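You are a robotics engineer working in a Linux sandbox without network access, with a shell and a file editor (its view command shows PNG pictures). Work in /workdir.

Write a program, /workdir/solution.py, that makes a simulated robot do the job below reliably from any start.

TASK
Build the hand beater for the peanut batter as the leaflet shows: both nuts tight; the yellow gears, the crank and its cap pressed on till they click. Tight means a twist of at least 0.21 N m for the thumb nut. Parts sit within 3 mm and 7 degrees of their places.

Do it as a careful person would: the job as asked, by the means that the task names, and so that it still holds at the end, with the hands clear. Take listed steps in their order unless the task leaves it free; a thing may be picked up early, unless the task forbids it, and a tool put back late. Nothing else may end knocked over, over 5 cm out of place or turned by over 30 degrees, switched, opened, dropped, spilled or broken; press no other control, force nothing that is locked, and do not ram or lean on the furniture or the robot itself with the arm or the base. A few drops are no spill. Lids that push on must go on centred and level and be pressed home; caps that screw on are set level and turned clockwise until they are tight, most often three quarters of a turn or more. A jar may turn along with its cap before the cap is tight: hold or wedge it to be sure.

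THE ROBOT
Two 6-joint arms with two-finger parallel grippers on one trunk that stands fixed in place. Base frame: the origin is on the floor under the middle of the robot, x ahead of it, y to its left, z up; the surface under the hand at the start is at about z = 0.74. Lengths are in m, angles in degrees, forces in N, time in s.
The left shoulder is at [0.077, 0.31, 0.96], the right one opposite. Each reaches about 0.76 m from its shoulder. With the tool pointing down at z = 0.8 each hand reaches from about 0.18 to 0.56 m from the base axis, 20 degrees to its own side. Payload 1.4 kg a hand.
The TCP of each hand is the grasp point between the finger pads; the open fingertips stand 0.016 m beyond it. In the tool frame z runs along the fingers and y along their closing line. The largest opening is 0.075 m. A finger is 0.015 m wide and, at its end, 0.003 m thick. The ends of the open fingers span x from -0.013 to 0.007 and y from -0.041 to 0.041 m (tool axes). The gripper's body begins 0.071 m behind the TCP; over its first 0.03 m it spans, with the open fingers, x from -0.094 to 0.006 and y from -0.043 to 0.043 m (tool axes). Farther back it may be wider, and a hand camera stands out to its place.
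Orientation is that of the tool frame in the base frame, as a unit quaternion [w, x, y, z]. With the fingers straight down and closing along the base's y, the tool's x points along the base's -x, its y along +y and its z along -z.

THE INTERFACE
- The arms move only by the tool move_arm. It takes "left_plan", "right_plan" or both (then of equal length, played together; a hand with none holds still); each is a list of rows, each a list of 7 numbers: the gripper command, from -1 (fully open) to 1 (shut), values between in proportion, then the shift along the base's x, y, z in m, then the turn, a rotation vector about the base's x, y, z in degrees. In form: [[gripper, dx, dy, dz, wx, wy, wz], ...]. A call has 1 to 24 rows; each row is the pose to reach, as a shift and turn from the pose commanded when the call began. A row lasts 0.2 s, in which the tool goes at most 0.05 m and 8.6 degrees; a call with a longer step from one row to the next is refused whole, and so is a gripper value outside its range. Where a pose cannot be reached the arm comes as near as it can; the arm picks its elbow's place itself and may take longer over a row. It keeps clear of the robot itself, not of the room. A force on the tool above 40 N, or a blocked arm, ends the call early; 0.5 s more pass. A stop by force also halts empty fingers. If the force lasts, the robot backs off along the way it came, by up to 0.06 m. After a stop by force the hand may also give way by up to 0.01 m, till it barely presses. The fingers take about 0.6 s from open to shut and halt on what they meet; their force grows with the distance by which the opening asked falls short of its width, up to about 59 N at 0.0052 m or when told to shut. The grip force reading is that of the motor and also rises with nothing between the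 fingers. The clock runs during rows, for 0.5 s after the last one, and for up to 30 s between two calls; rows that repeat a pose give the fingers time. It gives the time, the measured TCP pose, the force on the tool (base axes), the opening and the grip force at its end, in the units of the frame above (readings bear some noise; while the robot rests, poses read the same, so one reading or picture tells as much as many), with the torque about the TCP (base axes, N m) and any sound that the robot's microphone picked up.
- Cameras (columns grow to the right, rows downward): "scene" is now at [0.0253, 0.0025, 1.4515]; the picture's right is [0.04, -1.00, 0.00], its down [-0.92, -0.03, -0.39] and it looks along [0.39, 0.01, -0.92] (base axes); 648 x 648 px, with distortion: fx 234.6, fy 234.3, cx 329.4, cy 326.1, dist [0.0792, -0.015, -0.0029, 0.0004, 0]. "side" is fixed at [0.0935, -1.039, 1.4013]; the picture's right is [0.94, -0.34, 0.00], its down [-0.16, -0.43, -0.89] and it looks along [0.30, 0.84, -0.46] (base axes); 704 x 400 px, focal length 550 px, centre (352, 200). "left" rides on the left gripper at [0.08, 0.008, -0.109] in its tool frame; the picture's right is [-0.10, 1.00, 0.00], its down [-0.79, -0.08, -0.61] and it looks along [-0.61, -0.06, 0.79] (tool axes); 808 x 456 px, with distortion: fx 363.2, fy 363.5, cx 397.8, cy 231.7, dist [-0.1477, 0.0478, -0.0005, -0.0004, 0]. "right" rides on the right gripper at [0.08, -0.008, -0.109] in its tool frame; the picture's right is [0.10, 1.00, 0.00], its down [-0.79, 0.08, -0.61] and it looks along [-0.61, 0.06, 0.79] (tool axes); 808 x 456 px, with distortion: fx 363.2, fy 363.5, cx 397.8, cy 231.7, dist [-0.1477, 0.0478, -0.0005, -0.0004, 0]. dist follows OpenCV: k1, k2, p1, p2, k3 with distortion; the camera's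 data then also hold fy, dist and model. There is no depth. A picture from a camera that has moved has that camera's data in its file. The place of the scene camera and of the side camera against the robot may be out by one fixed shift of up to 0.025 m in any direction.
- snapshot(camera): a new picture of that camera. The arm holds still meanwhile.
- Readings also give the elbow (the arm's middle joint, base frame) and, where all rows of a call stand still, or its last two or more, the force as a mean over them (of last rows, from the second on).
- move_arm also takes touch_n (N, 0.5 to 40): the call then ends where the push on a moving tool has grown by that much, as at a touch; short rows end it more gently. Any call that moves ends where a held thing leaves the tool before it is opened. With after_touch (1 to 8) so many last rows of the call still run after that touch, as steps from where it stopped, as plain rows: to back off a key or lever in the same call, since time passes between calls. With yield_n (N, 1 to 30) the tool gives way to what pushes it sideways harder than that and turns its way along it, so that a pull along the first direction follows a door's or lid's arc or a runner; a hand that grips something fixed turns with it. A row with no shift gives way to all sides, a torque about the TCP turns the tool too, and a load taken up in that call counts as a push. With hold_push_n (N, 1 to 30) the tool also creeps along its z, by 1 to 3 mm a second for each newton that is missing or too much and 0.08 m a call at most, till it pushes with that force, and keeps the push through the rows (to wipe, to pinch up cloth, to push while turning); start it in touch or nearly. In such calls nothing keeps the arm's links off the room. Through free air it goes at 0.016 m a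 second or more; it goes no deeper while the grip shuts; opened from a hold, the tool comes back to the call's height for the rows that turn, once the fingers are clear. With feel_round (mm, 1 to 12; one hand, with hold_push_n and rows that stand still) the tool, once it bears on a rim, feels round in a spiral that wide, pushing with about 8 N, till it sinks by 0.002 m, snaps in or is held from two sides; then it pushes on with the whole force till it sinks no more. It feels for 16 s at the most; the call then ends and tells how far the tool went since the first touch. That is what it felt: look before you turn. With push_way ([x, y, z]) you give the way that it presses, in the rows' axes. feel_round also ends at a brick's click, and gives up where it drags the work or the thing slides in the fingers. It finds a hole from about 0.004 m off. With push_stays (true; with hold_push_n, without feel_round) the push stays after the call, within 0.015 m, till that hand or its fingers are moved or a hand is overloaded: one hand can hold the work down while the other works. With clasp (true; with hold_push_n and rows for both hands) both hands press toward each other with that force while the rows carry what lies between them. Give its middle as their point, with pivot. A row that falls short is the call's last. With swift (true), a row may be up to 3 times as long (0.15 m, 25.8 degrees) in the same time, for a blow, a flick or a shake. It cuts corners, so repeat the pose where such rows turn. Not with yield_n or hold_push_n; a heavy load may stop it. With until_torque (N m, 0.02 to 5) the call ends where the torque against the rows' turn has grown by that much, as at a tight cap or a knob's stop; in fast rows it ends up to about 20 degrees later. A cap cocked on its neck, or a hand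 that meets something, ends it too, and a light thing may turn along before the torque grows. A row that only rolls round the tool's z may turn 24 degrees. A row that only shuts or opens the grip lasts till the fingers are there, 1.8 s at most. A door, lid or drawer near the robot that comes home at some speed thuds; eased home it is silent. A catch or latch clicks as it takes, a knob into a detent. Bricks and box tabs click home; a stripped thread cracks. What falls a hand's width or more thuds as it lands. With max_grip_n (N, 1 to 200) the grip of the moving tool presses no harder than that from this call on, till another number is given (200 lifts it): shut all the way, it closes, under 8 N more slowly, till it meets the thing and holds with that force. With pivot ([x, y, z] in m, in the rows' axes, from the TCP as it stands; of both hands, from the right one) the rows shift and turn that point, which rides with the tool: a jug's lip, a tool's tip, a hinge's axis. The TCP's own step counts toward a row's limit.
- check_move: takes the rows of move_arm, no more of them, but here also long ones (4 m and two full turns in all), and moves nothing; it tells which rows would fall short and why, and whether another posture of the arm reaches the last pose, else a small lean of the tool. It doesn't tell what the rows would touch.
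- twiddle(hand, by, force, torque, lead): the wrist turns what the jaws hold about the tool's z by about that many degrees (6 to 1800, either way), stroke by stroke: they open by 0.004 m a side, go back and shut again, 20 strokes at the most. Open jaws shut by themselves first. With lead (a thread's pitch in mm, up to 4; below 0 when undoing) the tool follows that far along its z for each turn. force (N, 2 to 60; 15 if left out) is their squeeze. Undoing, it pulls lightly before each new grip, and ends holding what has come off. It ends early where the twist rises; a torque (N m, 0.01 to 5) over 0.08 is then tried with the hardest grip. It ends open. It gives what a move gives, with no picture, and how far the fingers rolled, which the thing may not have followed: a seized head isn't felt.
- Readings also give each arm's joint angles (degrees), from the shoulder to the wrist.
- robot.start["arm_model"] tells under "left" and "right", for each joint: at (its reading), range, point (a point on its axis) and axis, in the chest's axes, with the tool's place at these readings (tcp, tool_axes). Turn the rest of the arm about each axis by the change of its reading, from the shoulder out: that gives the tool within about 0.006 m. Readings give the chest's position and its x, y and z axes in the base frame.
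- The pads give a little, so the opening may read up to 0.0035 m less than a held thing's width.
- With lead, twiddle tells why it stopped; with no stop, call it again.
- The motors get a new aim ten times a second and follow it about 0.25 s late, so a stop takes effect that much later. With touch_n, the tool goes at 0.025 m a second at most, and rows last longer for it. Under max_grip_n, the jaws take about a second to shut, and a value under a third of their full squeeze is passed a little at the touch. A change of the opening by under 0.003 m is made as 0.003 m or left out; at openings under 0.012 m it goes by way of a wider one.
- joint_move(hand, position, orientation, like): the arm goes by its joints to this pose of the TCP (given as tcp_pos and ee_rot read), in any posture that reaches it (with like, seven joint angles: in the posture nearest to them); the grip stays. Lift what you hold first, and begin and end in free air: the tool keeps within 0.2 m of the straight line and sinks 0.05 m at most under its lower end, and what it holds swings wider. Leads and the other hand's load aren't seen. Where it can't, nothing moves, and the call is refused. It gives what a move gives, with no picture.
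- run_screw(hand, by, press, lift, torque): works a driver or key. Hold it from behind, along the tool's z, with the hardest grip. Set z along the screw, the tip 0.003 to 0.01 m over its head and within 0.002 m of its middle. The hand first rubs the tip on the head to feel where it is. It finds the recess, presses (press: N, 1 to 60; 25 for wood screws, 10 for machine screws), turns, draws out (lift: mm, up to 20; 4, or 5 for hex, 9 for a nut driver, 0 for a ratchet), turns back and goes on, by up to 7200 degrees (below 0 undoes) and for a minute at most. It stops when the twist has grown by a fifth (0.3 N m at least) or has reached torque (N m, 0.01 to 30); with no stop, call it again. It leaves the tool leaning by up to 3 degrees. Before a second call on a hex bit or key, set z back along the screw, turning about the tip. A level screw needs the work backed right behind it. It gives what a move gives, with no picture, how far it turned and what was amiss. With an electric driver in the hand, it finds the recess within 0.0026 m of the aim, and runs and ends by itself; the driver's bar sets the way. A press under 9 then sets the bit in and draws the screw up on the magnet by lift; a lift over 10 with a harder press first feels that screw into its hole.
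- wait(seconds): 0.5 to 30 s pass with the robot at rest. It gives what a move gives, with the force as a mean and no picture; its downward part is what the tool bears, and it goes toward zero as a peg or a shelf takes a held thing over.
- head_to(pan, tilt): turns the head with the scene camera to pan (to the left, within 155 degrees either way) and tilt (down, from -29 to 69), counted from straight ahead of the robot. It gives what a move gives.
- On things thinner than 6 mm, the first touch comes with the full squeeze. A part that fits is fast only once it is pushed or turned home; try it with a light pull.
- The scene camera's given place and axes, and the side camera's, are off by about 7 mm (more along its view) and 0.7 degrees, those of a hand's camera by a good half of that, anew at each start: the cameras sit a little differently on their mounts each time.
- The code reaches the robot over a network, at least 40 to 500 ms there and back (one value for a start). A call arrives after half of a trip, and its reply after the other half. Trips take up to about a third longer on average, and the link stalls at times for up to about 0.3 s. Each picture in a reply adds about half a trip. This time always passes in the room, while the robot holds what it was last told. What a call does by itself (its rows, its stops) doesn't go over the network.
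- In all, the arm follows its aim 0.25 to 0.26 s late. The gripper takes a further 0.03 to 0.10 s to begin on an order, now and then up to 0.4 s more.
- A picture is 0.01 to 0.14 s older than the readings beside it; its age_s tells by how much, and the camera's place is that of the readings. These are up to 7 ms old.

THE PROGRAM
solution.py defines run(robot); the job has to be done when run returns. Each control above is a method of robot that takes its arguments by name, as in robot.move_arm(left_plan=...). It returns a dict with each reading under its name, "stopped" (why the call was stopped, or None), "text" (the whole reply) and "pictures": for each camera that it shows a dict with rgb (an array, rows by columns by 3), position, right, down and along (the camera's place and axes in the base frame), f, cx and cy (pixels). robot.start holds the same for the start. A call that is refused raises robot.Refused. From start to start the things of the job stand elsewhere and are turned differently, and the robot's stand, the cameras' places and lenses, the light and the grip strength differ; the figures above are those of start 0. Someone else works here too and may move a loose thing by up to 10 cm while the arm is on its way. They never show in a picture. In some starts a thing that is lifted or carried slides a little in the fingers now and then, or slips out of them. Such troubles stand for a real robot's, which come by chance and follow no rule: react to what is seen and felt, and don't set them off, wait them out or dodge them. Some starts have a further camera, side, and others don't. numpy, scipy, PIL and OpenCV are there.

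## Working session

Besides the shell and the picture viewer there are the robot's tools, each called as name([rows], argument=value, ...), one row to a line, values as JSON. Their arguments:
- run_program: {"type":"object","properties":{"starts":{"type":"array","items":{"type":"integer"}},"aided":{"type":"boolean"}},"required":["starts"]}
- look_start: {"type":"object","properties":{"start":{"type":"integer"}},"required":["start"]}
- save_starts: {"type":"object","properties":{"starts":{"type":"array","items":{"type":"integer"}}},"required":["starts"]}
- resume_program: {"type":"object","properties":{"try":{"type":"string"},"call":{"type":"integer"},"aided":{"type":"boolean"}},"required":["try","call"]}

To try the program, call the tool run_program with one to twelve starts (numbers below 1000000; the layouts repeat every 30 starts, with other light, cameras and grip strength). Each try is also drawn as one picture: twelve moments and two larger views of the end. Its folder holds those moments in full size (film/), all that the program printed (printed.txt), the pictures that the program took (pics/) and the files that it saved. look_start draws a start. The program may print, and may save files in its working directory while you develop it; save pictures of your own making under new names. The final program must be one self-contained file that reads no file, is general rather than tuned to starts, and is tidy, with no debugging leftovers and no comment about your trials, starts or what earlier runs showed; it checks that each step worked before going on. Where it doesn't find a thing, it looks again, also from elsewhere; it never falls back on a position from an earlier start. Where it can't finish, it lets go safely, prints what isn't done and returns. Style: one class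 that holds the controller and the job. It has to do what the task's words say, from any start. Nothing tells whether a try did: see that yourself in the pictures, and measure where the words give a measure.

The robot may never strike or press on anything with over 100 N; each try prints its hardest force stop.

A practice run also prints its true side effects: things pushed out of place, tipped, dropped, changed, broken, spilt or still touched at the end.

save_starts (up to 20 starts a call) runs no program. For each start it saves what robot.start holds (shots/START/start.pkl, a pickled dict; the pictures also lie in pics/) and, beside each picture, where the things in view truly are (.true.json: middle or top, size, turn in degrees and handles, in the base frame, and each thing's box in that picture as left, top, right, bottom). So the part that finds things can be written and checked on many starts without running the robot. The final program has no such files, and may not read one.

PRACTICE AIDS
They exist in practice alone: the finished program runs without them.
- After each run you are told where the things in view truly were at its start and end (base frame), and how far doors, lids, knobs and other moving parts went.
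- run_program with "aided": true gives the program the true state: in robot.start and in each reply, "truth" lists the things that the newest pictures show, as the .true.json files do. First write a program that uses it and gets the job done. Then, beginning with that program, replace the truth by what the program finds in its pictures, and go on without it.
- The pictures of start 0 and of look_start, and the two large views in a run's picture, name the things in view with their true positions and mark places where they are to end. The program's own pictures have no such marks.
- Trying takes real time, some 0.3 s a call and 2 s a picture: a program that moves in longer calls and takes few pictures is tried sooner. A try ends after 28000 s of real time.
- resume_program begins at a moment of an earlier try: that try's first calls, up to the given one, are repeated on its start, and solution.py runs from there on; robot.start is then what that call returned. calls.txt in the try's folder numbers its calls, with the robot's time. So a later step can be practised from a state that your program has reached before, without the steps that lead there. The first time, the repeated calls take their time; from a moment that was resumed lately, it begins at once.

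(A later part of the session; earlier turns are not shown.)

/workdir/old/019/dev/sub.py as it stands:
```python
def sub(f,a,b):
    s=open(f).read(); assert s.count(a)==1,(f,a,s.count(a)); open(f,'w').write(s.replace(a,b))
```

```bash
cd /workdir; ls; wc -l src/*; diff <(cat old/035/solution.py) solution.py && echo same; cat dev/sub.py; cat dev/build.py
```

```text
__pycache__
ck
dev
lay.py
old
pics
runs
shots
show
solution.py
src
start0
v
  111 src/a_math.py
  111 src/b_solids.py
  192 src/c_vision.py
   62 src/d_shapes.py
   78 src/e_arm.py
   68 src/f_parts.py
  161 src/g_model.py
  175 src/h_seeing.py
  143 src/i_motion.py
  438 src/j_job.py
 1539 total
same
def path(f): return f if '.' in f else f'/workdir/src/{f}.py'
def sub(f,a,b):
    s=open(path(f)).read()
    if s.count(a)!=1: print('MISS',f,s.count(a),a[:70]); return
    open(path(f),'w').write(s.replace(a,b))
import glob,sys
src=''.join(open(f).read() for f in sorted(glob.glob('/workdir/src/*.py')))
src=''.join(l for l in src.splitlines(True) if not l.rstrip().endswith('# DEV'))
head='''"""Builds the hand beater from its kit with two soft arms.

Every part is modelled as convex solids. Their outlines are fitted to the pictures of both hand cameras,
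which tells where the parts are and how far the arms stray from their readings. One hand works while
the other one watches, and each step is checked by sight, sound or torque before the next begins.
"""
'''
out=head+src+'''

def run(robot):
    BeaterBuilder(robot).build()
'''
open(sys.argv[1] if len(sys.argv)>1 else '/workdir/solution.py','w').write(out)
print(len(out.splitlines()),'lines',len(out),'bytes, longest',max(map(len,out.splitlines())))
```

```bash
cd /workdir; cat src/j_job.py
```

```text
    # ------------------------------------------------------------ taking and carrying

    def nearer_hand(self, place):
        return self.left if place[1, 3] > 0.02 else self.right

    def pick(self, hand, thing, grip, width):
        """Takes a part up. grip gives the hand's pose for the part's, and width what the pads close on."""
        def goal(up=0.0):
            return shifted(grip(self.place(thing)), UP * up)

        thing.width = width
        self.open_to(hand, width + 18 * MM)
        self.travel(hand, goal(45 * MM))
        self.confirm(hand, thing)
        self.move(hand, goal(16 * MM), pace=0.3)
        self.confirm(hand, thing)
        self.settle(hand, goal(), 1.5, 1.5)
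        self.confirm(hand, thing, 0.15)
        if norm(gap(goal(), self.place(hand))[:3]) > 2.5 * MM:
            self.settle(hand, goal(), 1.5, 1.5)
        thing.berth = self.place(thing)
        if thing.home is None:
            thing.home = thing.berth
        miss = gap(inv(goal()) @ self.place(hand), np.eye(4)) * [1, 0, 1, 0, 1, 0]
        held = inv(goal() @ nudged(np.eye(4), miss)) @ self.place(thing)
        self.set_grip(hand, 0)
        self.check_hold(hand, thing)
        self.anchor(thing, hand, self.place(hand) @ held, spread(1.5, 2))
        place = self.place(thing) if toppled(self.place(thing)) else upright(self.place(thing))
        self.move(hand, *[self.carrying(thing, shifted(place, UP * up))
                          for up in (7 * MM, thing.spec.lift + 10 * MM)], pace=0.25)
        self.check_hold(hand, thing)
        self.look(hand, thing)
        self.report(thing, "held")  # DEV

    def holds(self, hand, thing):
        return hand.grip == 1 and max(thing.width - 4.5 * MM, MM) < hand.opening < thing.width + 4 * MM

    def check_hold(self, hand, thing):
        if not self.holds(hand, thing):
            raise RuntimeError(f"the {thing.kind} is not in the fingers")

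    def watch(self, hand, target, work):
        """Sets a hand's camera to see the target from the side, clear of the other arm at its work."""
        worker, works = self.other(hand), [shifted(work, UP * up) for up in (-0.04, 0, 0.04)]
        gripper = [body for place in works for body in self.gripper_at(worker, place, 0.04)]
        bones = np.vstack([skeleton(worker.arm, place) for place in works])
        square = heading_of(work) - hand.side * np.pi / 2
        choices = product(-hand.side * np.radians(np.arange(0, 76, 15)), np.arange(0.27, 0.46, 0.02))
        for heading, distance in sorted(choices, key=lambda pair: pair[1] + 0.15 * (pair[0] - square) ** 2):
            goal = self.viewpoint(hand, target, heading, 27 * DEG, distance)
            if (cdist(bones, skeleton(hand.arm, goal)).min() > 0.14 and self.reading_at(hand, goal)[1] > 0.11
                    and clearance(self.gripper_at(hand, goal, 0.075), gripper, 0.06) > 0.05):
                print("   watch", round(heading / DEG), round(distance, 2))  # DEV
                hand.grip = -1.0
                return self.travel(hand, goal)
        return self.park(hand)

    def target(self, thing):
        return self.place(thing.base) @ thing.seat

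    def carrying(self, thing, place):
        """The pose of the hand that brings the thing in it to this place."""
        return place @ inv(self.place(thing)) @ self.place(thing.parent)

    def over(self, thing, up):
        return self.carrying(thing, shifted(self.target(thing), UP * up))

    def off_seat(self, thing):
        return gap(self.place(thing), self.target(thing))

    def sight(self, hand, thing):
        """Sees with both hands' cameras how a carried thing sits in the fingers."""
        self.check_hold(hand, thing)
        self.loosen(thing, spread([1, 0.2, 1], [0.5, 2, 0.5]))
        self.look(hand, thing)
        self.look(self.other(hand), thing)
        self.report(thing)  # DEV

    def bring(self, hand, thing, base, seat):
        """Carries a thing to just above where it meets its seat on the base."""
        spec, thing.base, thing.seat = thing.spec, base, seat
        clear = max(spec.entry + 14 * MM, spec.lift)
        self.travel(hand, self.over(thing, max(clear, TABLE + 0.16 - self.target(thing)[2, 3])))
        for up in (clear - 5 * MM, spec.entry + 5 * MM):
            self.sight(hand, thing)
            self.settle(hand, self.over(thing, up))

    # ------------------------------------------------------------ fitting parts together

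    def stir(self, hand, thing, up, radius, swing=0.0):
        """Rubs the thing round on what it rests on, and rocks it about the vertical."""
        aims = []
        for phase in np.radians(np.arange(0, 721, 45)):
            size = radius * min(1, phase / np.pi, 2 * (4 - phase / np.pi))
            step = [size * np.cos(phase), size * np.sin(phase), up, 0, 0, swing * np.sin(phase / 2)]
            aims.append(self.aim_for(hand, self.carrying(thing, nudged(self.target(thing), step)), 2.5 * DOWN))
        self.glide(hand, aims, 0.5)
        self.report(thing, "stirred")  # DEV

    def enter(self, hand, thing):
        """Feels a part's hole onto its pin. Tells whether it sank."""
        touch = thing.spec.entry - 2 * MM
        self.glide(hand, [self.aim_for(hand, self.over(thing, touch), force * DOWN) for force in (0, 2.5)], 0.08)
        self.report(thing, "entry")  # DEV
        for radius in (2.5 * MM, 4.5 * MM):
            if self.off_seat(thing)[2] > touch - 2 * MM:
                self.stir(hand, thing, touch, radius)
        return self.off_seat(thing)[2] < touch - 2 * MM

    def set_down(self, hand, thing):
        """Lowers a part onto its seat, rocking it where it catches. Tells whether it got there."""
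        for rocked in (False, True):
            if rocked:
                self.stir(hand, thing, self.off_seat(thing)[2] - 2 * MM, 2.5 * MM, 10 * DEG * (thing.spec.period < 1))
            self.glide(hand, [self.aim_for(hand, self.over(thing, -3 * MM)),
                              self.aim_for(hand, self.over(thing, -MM), 1.5 * DOWN)], 0.12)
            self.report(thing, "down")  # DEV
            if self.off_seat(thing)[2] < np.clip(thing.spec.entry / 3.5, 3.5 * MM, 6.5 * MM):
                return True
        return False

    def lower(self, hand, thing):
        spec = thing.spec
        for _ in range(4):
            if (not spec.snug or self.enter(hand, thing)) and self.set_down(hand, thing):
                return
            self.bear(hand, self.over(thing, spec.entry + 10 * MM), 0)
            self.sight(hand, thing)
            self.settle(hand, self.over(thing, spec.entry + 5 * MM))
        raise RuntimeError(f"the {thing.kind} does not go on")

    def centre(self, hand, thing):
        """Holds a loosely fitting part just above its seat, in the middle of its play."""
        for _ in range(4):
            self.settle(hand, self.over(thing, MM), 0.6, 1.3)
            self.sight(hand, thing)
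            if norm(self.off_seat(thing)[:2]) < 0.8 * MM and self.off_seat(thing)[2] < 3 * MM:
                return

    def press(self, hand, thing):
        """Presses a held part, ever harder, until it clicks."""
        for force in (9, 14, 19, 24, 28, 32):
            self.check_hold(hand, thing)
            self.bear(hand, self.over(thing, 0), force, 0.3)
            self.report(thing, force)  # DEV
            if thing.fast:
                break
        self.bear(hand, self.over(thing, 0), 2.5, 0.25)
        if not thing.fast:
            raise RuntimeError(f"the {thing.kind} does not click")

    def release(self, hand, thing, way=UP):
        place, rest = self.place(thing), self.place(hand)
        self.open_to(hand, thing.width + 10 * MM)
        steps = [UP * up * MM for up in (-2, 0, 1, 2)] + [way * 40 * MM]
        self.glide(hand, [self.aim_for(hand, shifted(rest, step)) for step in steps], 0.3)
        self.anchor(thing, thing.base, place, spread(1.5, [1, 1, 4]))

    def sits(self, part, grace=0.0):
        off = self.off_seat(part)
        return norm(off[:2]) < part.spec.play + grace and abs(off[2]) < 3 * MM + grace and norm(off[3:5]) < 6 * DEG

    def inspect(self, thing):
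        """Sees with both hands' cameras whether a part sits right, and whether others have jumped from
        their seats. What is out of place counts as loose again."""
        parts = [thing] + [part for part in self.family(self.stand) if part is not thing and self.lies_free(part)]
        views, shares = [], []
        for hand in self.hands:
            views.append(self.look(hand, *parts))
            shares.append([part.seen for part in parts])
        for part, worst, best in zip(parts, np.fmin(*shares), np.fmax(*shares)):
            if worst < 0.3 or best < 0.4 or not self.sits(part):
                best = self.relocate(views, part, self.near_seat(part))
            self.report(part, f"free {best:.2f}") if part is thing or best < 0.4 or not self.sits(part) else 0  # DEV
            if part is thing and best < 0.22:
                self.forget(part)
            elif not self.sits(part, MM * (part is not thing)):
                self.anchor(part, None, self.place(part), spread(1, 2))
        astray = [part.kind for part in parts if part.parent is None]
        if astray:
            raise RuntimeError("out of place: " + ", ".join(astray))

    def mount(self, name, seat):
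        thing = self.find(name)
        if name in FALLEN and thing.lost and self.place(thing)[2, 3] < TABLE + 60 * MM:
            self.examine(thing)
        if name in FALLEN and toppled(self.place(thing)):
            return self.turn_over(thing)
        spec, hand = thing.spec, self.nearer_hand(self.place(thing) if thing.home is None else thing.home)
        slant, taking, setting = self.plan(hand, thing, self.place(self.stand) @ seat)
        if norm(gap(self.place(thing), self.place(self.stand))[:2]) < 0.12:
            self.park(self.other(hand))

        def grip(place):
            return grip_pose(spec, place, hand.side, snapped(taking, yaw_of(place), spec.flats), *slant)

        self.pick(hand, thing, grip, spec.width)
        place = shifted(self.place(self.stand) @ seat, UP * spec.entry)
        self.watch(self.other(hand), place[:3, 3], grip_pose(spec, place, hand.side, setting, *slant))
        yaw = yaw_of(self.place(thing)) + setting - heading_of(self.place(hand)) - yaw_of(self.place(self.stand))
        self.bring(hand, thing, self.stand, seat @ level((0, 0, 0), snapped(yaw, 0, spec.period)))
        self.lower(hand, thing)
        if spec.clicks and not thing.fast:
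            self.press(hand, thing)
        if not spec.snug:
            self.centre(hand, thing)
        self.release(hand, thing)
        self.inspect(thing)

    def mounted(self, name, seat=np.eye(4)):
        """The part of this kind that sits at this place along the stand, if any."""
        return next((thing for thing in self.family(self.stand)
                     if thing.kind == name and abs(thing.seat[0, 3] - seat[0, 3]) < MM), None)

    def lies_free(self, part):
        """Whether a mounted part can still jump out of its seat."""
        if part.kind == "whisk":
            return not self.mounted("yellow gear", part.seat)
        return part.kind == "bowl" or part.kind == "yellow gear" and not self.mounted("bridge")

    def shove(self):
        """Pushes the bowl, where the deck already covers it, back to the middle with shut fingers."""
        bowl = self.find("bowl")
        place, seat = upright(self.place(bowl)), self.target(bowl)
        off = gap(place, seat)[:3] * [1, 1, 0] / norm(gap(place, seat)[:2])
        ways = [rot(UP * angle * DEG) @ off for angle in (0, -25, 25, -50, 50)]
        rim, _, height = bowl.pieces[0].corners.max(0)

        def beside(hand, way, heading, lean, place, room):
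            goal = tool_pose(place[:3, 3] + way * 0.08 + UP * (height - 4 * MM), heading, lean) @ pose(-PAD)
            tips = np.vstack([apply(inv(place) @ there, pieces[0].spots)
                              for pieces, there in self.gripper_at(hand, goal, 0)[1:]])
            return shifted(goal, way * (rim + room - norm(tips[tips[:, 2] < height, :2], axis=1).min()))

        def stroke(hand, way, inward, lean):
            heading = -hand.side * inward
            ends = [beside(hand, way, heading, lean, *end) for end in ((place, 10 * MM), (seat, -0.7 * MM))]
            rating = sum(self.ease(hand, end, 0, 0, self.obstacles(bowl)) - (heading - bearing(hand, end)) ** 2 / 9
                         for end in ends)
            return rating - lean / 2 - 2 * (1 - way @ off), hand, way, *ends

        strokes = [stroke(*choice) for choice in product(self.hands, ways, HEADINGS, LEANS)]
        rating, hand, way, begin, end = max(strokes, key=lambda entry: entry[0])
        print("   shove", hand.name, heading_of(end) / DEG, 180 - tilt_of(end) / DEG, rating, way)  # DEV
        if rating < 0:
            raise RuntimeError("there is no room to push the bowl")
        self.watch(self.other(hand), seat[:3, 3] + UP * height, end)
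        self.open_to(hand, 0)
        self.travel(hand, shifted(begin, UP * 30 * MM))
        self.look(self.other(hand), bowl)
        self.look(hand, bowl)
        self.move(hand, begin, shifted(end, way * 2 * MM), pace=0.15)
        self.look(hand)
        self.settle(hand, end, 1)
        self.move(hand, shifted(end, way * 10 * MM), shifted(end, way * 10 * MM + UP * 40 * MM), pace=0.3)
        self.anchor(bowl, self.stand, seat, spread([6, 6, 2], 3))
        self.inspect(bowl)

    def screw(self, nut):
        """Turns a nut down its post, stroke by stroke, until it withstands a firm twist."""
        hand = self.nearer_hand(self.target(nut))
        self.park(self.other(hand))

        def grip(heading, up=0.0):
            return grip_pose(nut.spec, shifted(self.target(nut), UP * (up - 5 * MM)), hand.side, heading, 30 * DEG)

        def turn(headings, pace, **options):
            reply = self.glide(hand, [self.aim_for(hand, grip(heading)) for heading in headings], pace, **options)
            print(f"  >{self.robot.n} turn", reply[hand.name + "_ft_torque"][2], round(gap(hand.local, hand.aim)[5] / DEG, 1), reply["stopped"])  # DEV
            return reply["stopped"], reply[hand.name + "_ft_torque"][2]

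        sweep = [heading for heading in bearing(hand, self.target(nut)) + np.radians(np.arange(67.5, -68, -22.5))
                 if self.reading_at(hand, grip(heading, 8 * MM))[1] > 4.5 * DEG]
        if len(sweep) < 3:
            raise RuntimeError("the nut is out of reach")
        sweep = sweep[:len(sweep) - 1 + len(sweep) % 2]
        print("   sweep", hand.name, np.degrees(sweep).round())  # DEV
        self.open_to(hand, 40 * MM)
        self.travel(hand, grip(sweep[len(sweep) // 2], 35 * MM))
        self.confirm(hand, nut)
        self.settle(hand, grip(sweep[len(sweep) // 2]), 2)
        stalled = False
        for stroke in range(60):
            self.move(hand, grip(sweep[0]), pace=2)
            if stalled or stroke % 5 == 0:
                self.loosen(nut, spread([0.2, 0.2, 2.5], [0.3, 0.3, 10]))
                self.look(hand, self.stand, nut)
                self.report(nut, f"nut {nut.seen:.2f}")  # DEV
            self.set_grip(hand, 0)
            self.check_hold(hand, nut)
            tries = np.radians([4, 6, 8, 11, 15, 20, 27, 35, 45])
            if stalled and any(turn([sweep[0] - angle], 0.5)[1] > 1.2 * TIGHT for angle in tries):
                nut.fast = self.off_seat(nut)[2] < 1.5 * MM - THREAD
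                break
            stopped, twist = turn(sweep[1 + stalled:], 1.5, until_torque=TIGHT)
            stalled = bool(stopped) or twist > 0.7 * TIGHT
            self.set_grip(hand, 40 * MM)
        self.set_grip(hand, 40 * MM)
        self.move(hand, shifted(self.place(hand), UP * 30 * MM), pace=0.3)
        if not nut.fast:
            raise RuntimeError("the nut does not come tight on the bridge")

    # ------------------------------------------------------------ putting down and standing up

    def berth(self, hand, thing, hold):
        """Where to put down a part that is held so: on its foot if the arm can turn it that far, else lying
        crosswise to the arm, from where it can be stood up next. None if there is no such place."""
        spec, fall, obstacles = thing.spec, FALLEN.get(thing.kind), self.obstacles(thing)
        axis = rot(UP * snapped(heading_of(hold) + np.pi / 2, 0, min(spec.period, np.pi)))[:, 0]
        tilts = np.outer([fall.tips / 2, fall.tips, *fall.lies], [1, -1]).flat if fall else []
        spots = [apply(self.place(tray), (x, y, TRAY_FLOOR)) for tray in self.trays()
                 for x, y in product(np.linspace(-0.1, 0.1, 6), np.linspace(-0.12, 0.12, 7))]
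        spots = sorted(spots, key=lambda spot: norm(spot[:2] - hand.arm.points[0, :2] - [0.36, 0]))[:24]

        def rating(place, racked):
            if abs(wrap(heading_of(place @ hold) - bearing(hand, place))) > 120 * DEG:
                return -9.0
            ease = self.ease(hand, place @ hold, spec.lift, thing.width + 10 * MM, obstacles)
            lifted = [(thing.pieces, shifted(place, UP * 6 * MM))]
            if ease < 0.2 or not racked and clearance(lifted, obstacles, 6 * MM) < 5 * MM:
                return -9.0
            return ease - 2 * abs((place[:3, 2] @ rot(UP * bearing(hand, place)))[0] + 0.25) * toppled(place)

        for tilt in sorted({0.0, *tilts}, key=abs):
            lying, racked = tipped(thing.pieces, axis * tilt), thing.kind == "whisk" and not tilt
            places = [thing.home] if racked else [shifted(lying, spot) for spot in spots]
            gripper = self.gripper_at(hand, places[0] @ hold, thing.width)
            if tilt_of(lying @ hold) < 114 * DEG or clearance(gripper, [TABLE_TOP]) < TRAY_FLOOR - 2 * MM:
                continue
            for place in places:
                turned = [nudged(place, np.eye(6)[5] * yaw) for yaw in CIRCLE]
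                ratings = [rating(place, racked) for place in turned]
                if max(ratings) > -0.5:
                    return turned[np.argmax(ratings)]
        return None

    def put_down(self, hand, thing):
        place = self.berth(hand, thing, inv(self.place(thing)) @ self.place(hand))
        print("   berth", place is not None and (place[:3, 3], round(tilt_of(place) / DEG), round(heading_of(self.carrying(thing, place)) / DEG)))  # DEV
        self.bring(hand, thing, None, thing.berth if place is None else place)
        self.set_down(hand, thing)
        self.release(hand, thing, -self.place(hand)[:3, 2] * [1.2, 1.2, 0.25])

    def examine(self, thing):
        """Looks from close by at how a part has come to lie."""
        place = self.place(thing)
        hand = self.nearer_hand(place)
        goals = [self.viewpoint(hand, place[:3, 3], bearing(hand, place), 48 * DEG, far) for far in (0.22, 0.28, 0.36)]
        self.park(self.other(hand))
        self.travel(hand, max(goals, key=lambda goal: clearance(self.gripper_at(hand, goal, 0.075), self.obstacles())))
        self.relocate([self.look(hand), self.look(self.other(hand))], thing, self.every_way(thing), 100)

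    def turn_over(self, thing):
        """Takes up a fallen part with the grip in which it can best be stood up again."""
        fall, place, obstacles = FALLEN[thing.kind], self.place(thing), self.obstacles()
        hand, thing.width, plans = self.nearer_hand(place), fall.width, []
        headings = {round(snapped(heading, np.pi / 2, thing.spec.flats), 3) for heading in CIRCLE}

        def rating(hold):
            goal = place @ hold
            if tilt_of(goal) < 120 * DEG or abs(goal[2, 1]) > 0.4:
                return -9.0
            return self.ease(hand, goal, 30 * MM, fall.width + 16 * MM, obstacles) - 2 * abs(goal[2, 1])

        for lean in sorted(np.radians(np.arange(-180, 180, 5)), key=lambda lean: abs(lean - 10 * DEG)):
            hold = max((tool_pose(point, heading, lean) @ pose(-PAD)
                        for point, heading in product(fall.holds, headings)), key=rating)
            berth = self.berth(hand, thing, hold) if len(plans) < 6 and rating(hold) > -1 else None
            if berth is not None:
                plans.append((rating(hold) - tilt_of(berth) - 0.2 * toppled(berth), hold, berth))
                print("   grasp", round(lean / DEG), round(heading_of(place @ hold) / DEG), round(180 - tilt_of(place @ hold) / DEG), round(rating(hold), 2), round(tilt_of(berth) / DEG))  # DEV
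        if not plans:
            self.forget(thing)
            raise LookupError(f"the fallen {thing.kind} lies out of reach")
        _, hold, berth = max(plans, key=lambda entry: entry[0])
        self.patience -= 1
        self.park(self.other(hand))
        self.pick(hand, thing, lambda place: shifted(place @ hold, UP * 2 * MM), fall.width)
        thing.berth = berth

    # ------------------------------------------------------------ the job

    def chores(self):
        """What is left to do, in the leaflet's order."""
        chores = []
        for name, spec in PARTS.items():
            for seat in spec.seats:
                thing = self.mounted(name, seat)
                if thing is None and name == "bowl" and self.mounted("deck"):
                    chores.append(("centre the bowl", self.shove))
                elif thing is None:
                    chores.append((f"fit a {name}", partial(self.mount, name, seat)))
                elif name == "nut" and not thing.fast:
                    chores.append(("tighten a nut", partial(self.screw, thing)))
        return chores

    def free_hands(self):
        """Puts down what a hand still holds, and lets go. It is then looked for anew."""
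        for hand in self.hands:
            for thing in self.family(hand)[1:]:
                if self.holds(hand, thing):
                    self.move(hand, shifted(self.place(hand), UP * 25 * MM), pace=0.25)
                    self.put_down(hand, thing)
                self.forget(thing)
                self.survey()
            if hand.grip == 1:
                self.set_grip(hand, hand.opening + 16 * MM)

    def attempt(self, *steps):
        """Takes steps until one fails. Tells whether all worked."""
        try:
            for step in steps:
                step()
            self.checkpoint(str(len(self.chores()))) if len(steps) > 1 else 0  # DEV
        except (RuntimeError, ValueError, LookupError, self.robot.Refused) as trouble:
            print("Setback:", trouble)
            print(traceback.format_exc()[-600:]) if type(trouble) not in (RuntimeError, LookupError) else 0  # DEV
            self.checkpoint("setback")  # DEV
            self.patience -= 6 if isinstance(trouble, LookupError) else 1
            return False
        return True

    def build(self):
        for hand in self.hands:
            self.accept(self.fit(self.view_from(hand, self.robot.start["pictures"].get(hand.name)), hand.fingers))
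        self.work()  # DEV
    def work(self):  # DEV
        while self.chores() and self.patience > 0:
            self.attempt(self.free_hands, self.chores()[0][1])
        for _ in range(3):
            if self.attempt(self.free_hands):
                break
        for hand in self.hands:
            self.attempt(partial(self.park, hand))
        left = [words for words, _ in self.chores()]
        print("Not done: " + ", ".join(left) if left else "The beater is built.")
```

```bash
cd /workdir; cat src/h_seeing.py
```

```text
    # ------------------------------------------------------------ looking and finding

    def family(self, thing):
        return [thing] + [other for other in self.things if other.parent is thing]

    def steady_view(self, hand, wanted):
        """A picture, with the model fitted to it. Where it fits badly, the arm is given time to come to rest."""
        drift = [(thing, spread([0.05, 0.05, 0], [0, 0, 0.03])) for thing in self.things]
        for pause in (0, 1, 2):
            if pause:
                self.take_reading(self.robot.wait(seconds=pause))
            view = self.view_from(hand)
            plain, jolted = (self.fit(view, wanted, drift + [(hand or self.head, spread(5, 1.2) * jolt)])
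                             for jolt in (0, 1))
            if not (self.things and max(plain.share, jolted.share) < 0.36):
                break
        self.accept(jolted if jolted.share > plain.share + 0.03 else plain)
        self.note(plain, jolted)  # DEV
        return view

    def look(self, hand, *suspects):
        """Takes a picture and brings the model in line with it. The suspects may have moved a little."""
        wanted = [thing for thing in self.things if hand or thing.kind in LANDMARKS]
        wanted += self.left.fingers + self.right.fingers if hand else []
        view = self.steady_view(hand, wanted) if wanted else self.view_from(hand)
        for thing in suspects:
            doubt = spread(4, 7) if thing.parent else spread([6, 6, 2], [0, 0, 7])
            plain, moved = (self.fit(view, self.family(thing), [(thing, doubt * size)]) for size in (0, 1))
            if moved.share > max(plain.share + 0.07, 0.35):
                print("  > shifted", thing.kind, round(plain.share, 2), round(moved.share, 2), (moved.state - self.state)[thing.slots] / spread(1, 1))  # DEV
                self.accept(moved)
        for thing in wanted:
            if thing.parent is None and thing is not self.stand and thing.seen >= 0:
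                thing.support = min(thing.support + thing.seen - 0.25, 0.5)
                if thing.support < 0:
                    self.forget(thing)
        if self.stand in wanted and self.stand.seen < 0.2:
            self.locate([view], self.stand)
        return view

    def forget(self, thing):
        print("  > forget", thing.kind, self.truth(thing))  # DEV
        self.things = [other for other in self.things if other is not thing]
        thing.parent, thing.lost = None, thing.kind in PARTS

    def confirm(self, hand, thing, least=0.25):
        """Makes sure that a thing is still in its place: this share of its outline has to show."""
        lying, thing.support = toppled(self.place(thing)), 0.5
        self.loosen(thing, spread([2, 2, 0], [0, 0, 3]) / (1 + lying))
        self.look(hand, thing)
        print(f"  >{self.robot.n} confirm {thing.seen:.2f}", self.truth(thing))  # DEV
        if thing.seen < (0.07 if lying else least):
            self.forget(thing)
            raise RuntimeError(f"the {thing.kind} is no longer where it was seen")

    def sightings(self, views, thing, lie=0.0):
        """The places where a thing, tipped over by this angle, may be. Parts count only on the trays and
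        on the table beside them: farther back stands the leaflet with its drawings."""
        family, spec = self.family(thing), thing.spec
        lying = tipped(thing.pieces, (lie, 0, 0)) if lie else np.eye(4)
        height, period = (TRAY_FLOOR, 2 * np.pi) if lie else (spec.rest, spec.period or spec.flats)
        shape = [(member.pieces, lying @ inv(self.place(thing)) @ self.place(member)) for member in family]
        known = [(body.pieces, self.place(body)) for body in self.bodies()
                 if body not in family and (body.kind != "tray" or thing.kind == "tray")]
        guesses, trays = [], self.trays() if thing.kind in PARTS else []
        for view in views:
            camera = self.place(view.camera)
            for score, place in search(view, camera, shape, TABLE + height, period, known):
                ray, astray = gap(place, camera)[:3], bool(trays) and not self.over_tray(place)
                if not astray or height < 50 * MM and 0 < np.mean(self.corners(trays)[:, 0] < place[0, 3]) < 1:
                    guesses.append(Rec(place=shifted(place, -TRAY_FLOOR * astray * ray / ray[2]) @ lying,
                                       score=score, ray=ray, astray=astray, view=view))
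        return guesses

    def trays(self):
        return [thing for thing in self.things if thing.kind == "tray"]

    def over_tray(self, place):
        trays = [(tray.pieces, self.place(tray)) for tray in self.trays()]
        return cast(trays, place[:3, 3] + UP, -UP[None]).owner[0] >= 0

    def locate(self, views, thing):
        """Searches pictures for a thing, wherever it may stand. Tells whether it was found."""
        before = thing.local, self.state.copy(), self.doubt.copy()
        for guess in sorted(self.sightings(views, thing), key=lambda guess: 0.6 * norm(guess.ray) - guess.score):
            self.anchor(thing, None, guess.place, spread([30, 30, 3 if guess.astray else 0.3], [0.05, 0.05, 10]))
            fitted = self.fit(guess.view, self.family(thing), widest=3.0 if thing.kind in PARTS else 7.0)
            self.tried(thing, fitted, guess.score, guess.view)  # DEV
            if fitted.share > max(0.38, 0.95 + 0.2 * guess.astray - guess.score):
                self.accept(fitted)
                return True
        thing.local, self.state, self.doubt = before
        return False

    def near_seat(self, thing):
        """Guesses for a part in its seat and near it, tipped or shifted to any side."""
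        seat = self.target(thing)
        places = [nudged(seat, np.r_[way * shift * MM + UP * 5 * MM, np.cross(UP, way) * tip * DEG])
                  for way in around(np.eye(3)[0], 10) for shift, tip in ((0, 26), (13, 0), (30, 0))]
        return [(seat, 2, 0.05), (self.place(thing), 2, 0)] + [(place, 7, 0) for place in places]

    def anywhere(self, views, thing):
        """Guesses for a part that got lost, and so may have fallen over, or onto something."""
        lies = [0, 40 * DEG, *FALLEN[thing.kind].lies] if thing.kind in FALLEN else [0]
        sightings = [guess for lie in lies for guess in self.sightings(views, thing, lie)]
        guesses = self.near_seat(thing) if thing.base else []
        for rank, guess in enumerate(sorted(sightings, key=lambda guess: -guess.score)):
            favour, up = 0.5 * (guess.score - 0.5) - 0.05 * guess.astray, guess.ray / guess.ray[2]
            guesses.append((guess.place, 4, favour))
            guesses += [(shifted(guess.place, up * rise * MM), 7, favour - 0.07)
                        for rise in (-9, 9, 17)[guess.astray:] if rank < 7]
        return guesses

    def every_way(self, thing):
        """Guesses for a fallen part where it is, with each of its sides up and turned every way."""
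        corners = self.corners([thing])
        spot = corners.min(0) + np.ptp(corners, axis=0) * [0.5, 0.5, 0]
        places = [level(spot, yaw) @ tipped(thing.pieces, (lie, 0, 0))
                  for lie, yaw in product((0, *FALLEN[thing.kind].lies), CIRCLE[::3])]
        return [(place, 5, -0.05 * toppled(place) * (thing.home is None)) for place in [self.place(thing)] + places]

    def relocate(self, views, thing, guesses, ballast=10):
        """Fits a part to the pictures from each guess (place, doubt, favour) and keeps the best. Gives the
        share of its outline that is found there. The ballast of missed points lets the fuller outline win."""
        before, outcomes = (self.state, self.doubt), [(0, 0, self.place(thing))]
        for place, doubt, favour in guesses:
            self.state, self.doubt = (array.copy() for array in before)
            self.anchor(thing, thing.parent, place, spread([doubt, doubt, doubt / 3], doubt))
            fits = [self.accept(self.fit(view, [thing], widest=14.0)) for view in views * 2][len(views):]
            share = np.nansum([fit.share * fit.count for fit in fits]) / (sum(fit.count for fit in fits) + ballast)
            outcomes.append((share + favour, share + min(favour, 0), self.place(thing)))
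            print("   near", thing.kind, len(outcomes), f"{share:.2f}{favour:+.2f}", np.array([(f.share, f.count) for f in fits]).ravel(), (self.place(thing)[:3, 3] / MM).round(), round(tilt_of(self.place(thing)) / DEG), round(np.arctan2(*self.place(thing)[1::-1, 2]) / DEG), self.truth(thing)[:50]) if share + favour > (0.36 if ballast < 20 else 0.24) or doubt == 2 else 0  # DEV
        self.state, self.doubt = before
        _, share, place = max(outcomes, key=lambda outcome: outcome[0])
        self.anchor(thing, thing.parent, place, spread(1, 2))
        return share

    def viewpoint(self, hand, target, heading, slope, distance):
        """The pose from which a hand's camera looks down at the target, past the fingers."""
        turn = tool_pose((0, 0, 0), heading, 69 * DEG - slope)
        eye = target - distance * rot(UP * heading) @ [np.cos(slope), 0, -np.sin(slope)]
        return shifted(turn, eye - apply(turn, MOUNTS[hand.name][:3, 3]))

    def park(self, hand, ahead=0.42, aside=0.28, heading=12):
        """Takes an empty hand out of the way, to where it overlooks its side of the table."""
        hand.grip = -1.0
        target = [ahead, hand.side * aside, TABLE]
        self.travel(hand, self.viewpoint(hand, target, -hand.side * heading * DEG, 47 * DEG, 0.42))

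    def survey(self):
        """Looks for all that is missing, each time from other places."""
        lookout = next(self.lookouts)
        for hand in self.hands:
            self.park(hand, *lookout)
        for cameras, kinds in (([None], LANDMARKS), (self.hands, KINDS)):
            views = [self.look(camera) for camera in cameras]
            for thing in self.kit:
                if thing.kind not in kinds or thing in self.things:
                    continue
                if (thing.home is None and self.locate(views, thing)
                        or thing.lost and self.relocate(views, thing, self.anywhere(views, thing)) > 0.38):
                    thing.support = 0.1
                    self.things.append(thing)

    def find(self, name):
        """A loose thing of this kind that was seen from two places; the highest and nearest first.
        Its twin is looked for as well, since it may have dropped into the seat."""
        for surveys in range(7):
            loose = [thing for thing in self.kit if thing.kind == name and thing.parent is None]
            found = [thing for thing in loose if thing in self.things and thing.support > 0.2]
            if found and self.stand in self.things and (len(found) == len(loose) or surveys > 1):
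                return min(found, key=lambda thing: self.place(thing)[:3, 3] @ [1, 0, -10])
            self.survey()
        raise LookupError(f"the {name} is nowhere to be seen")
```

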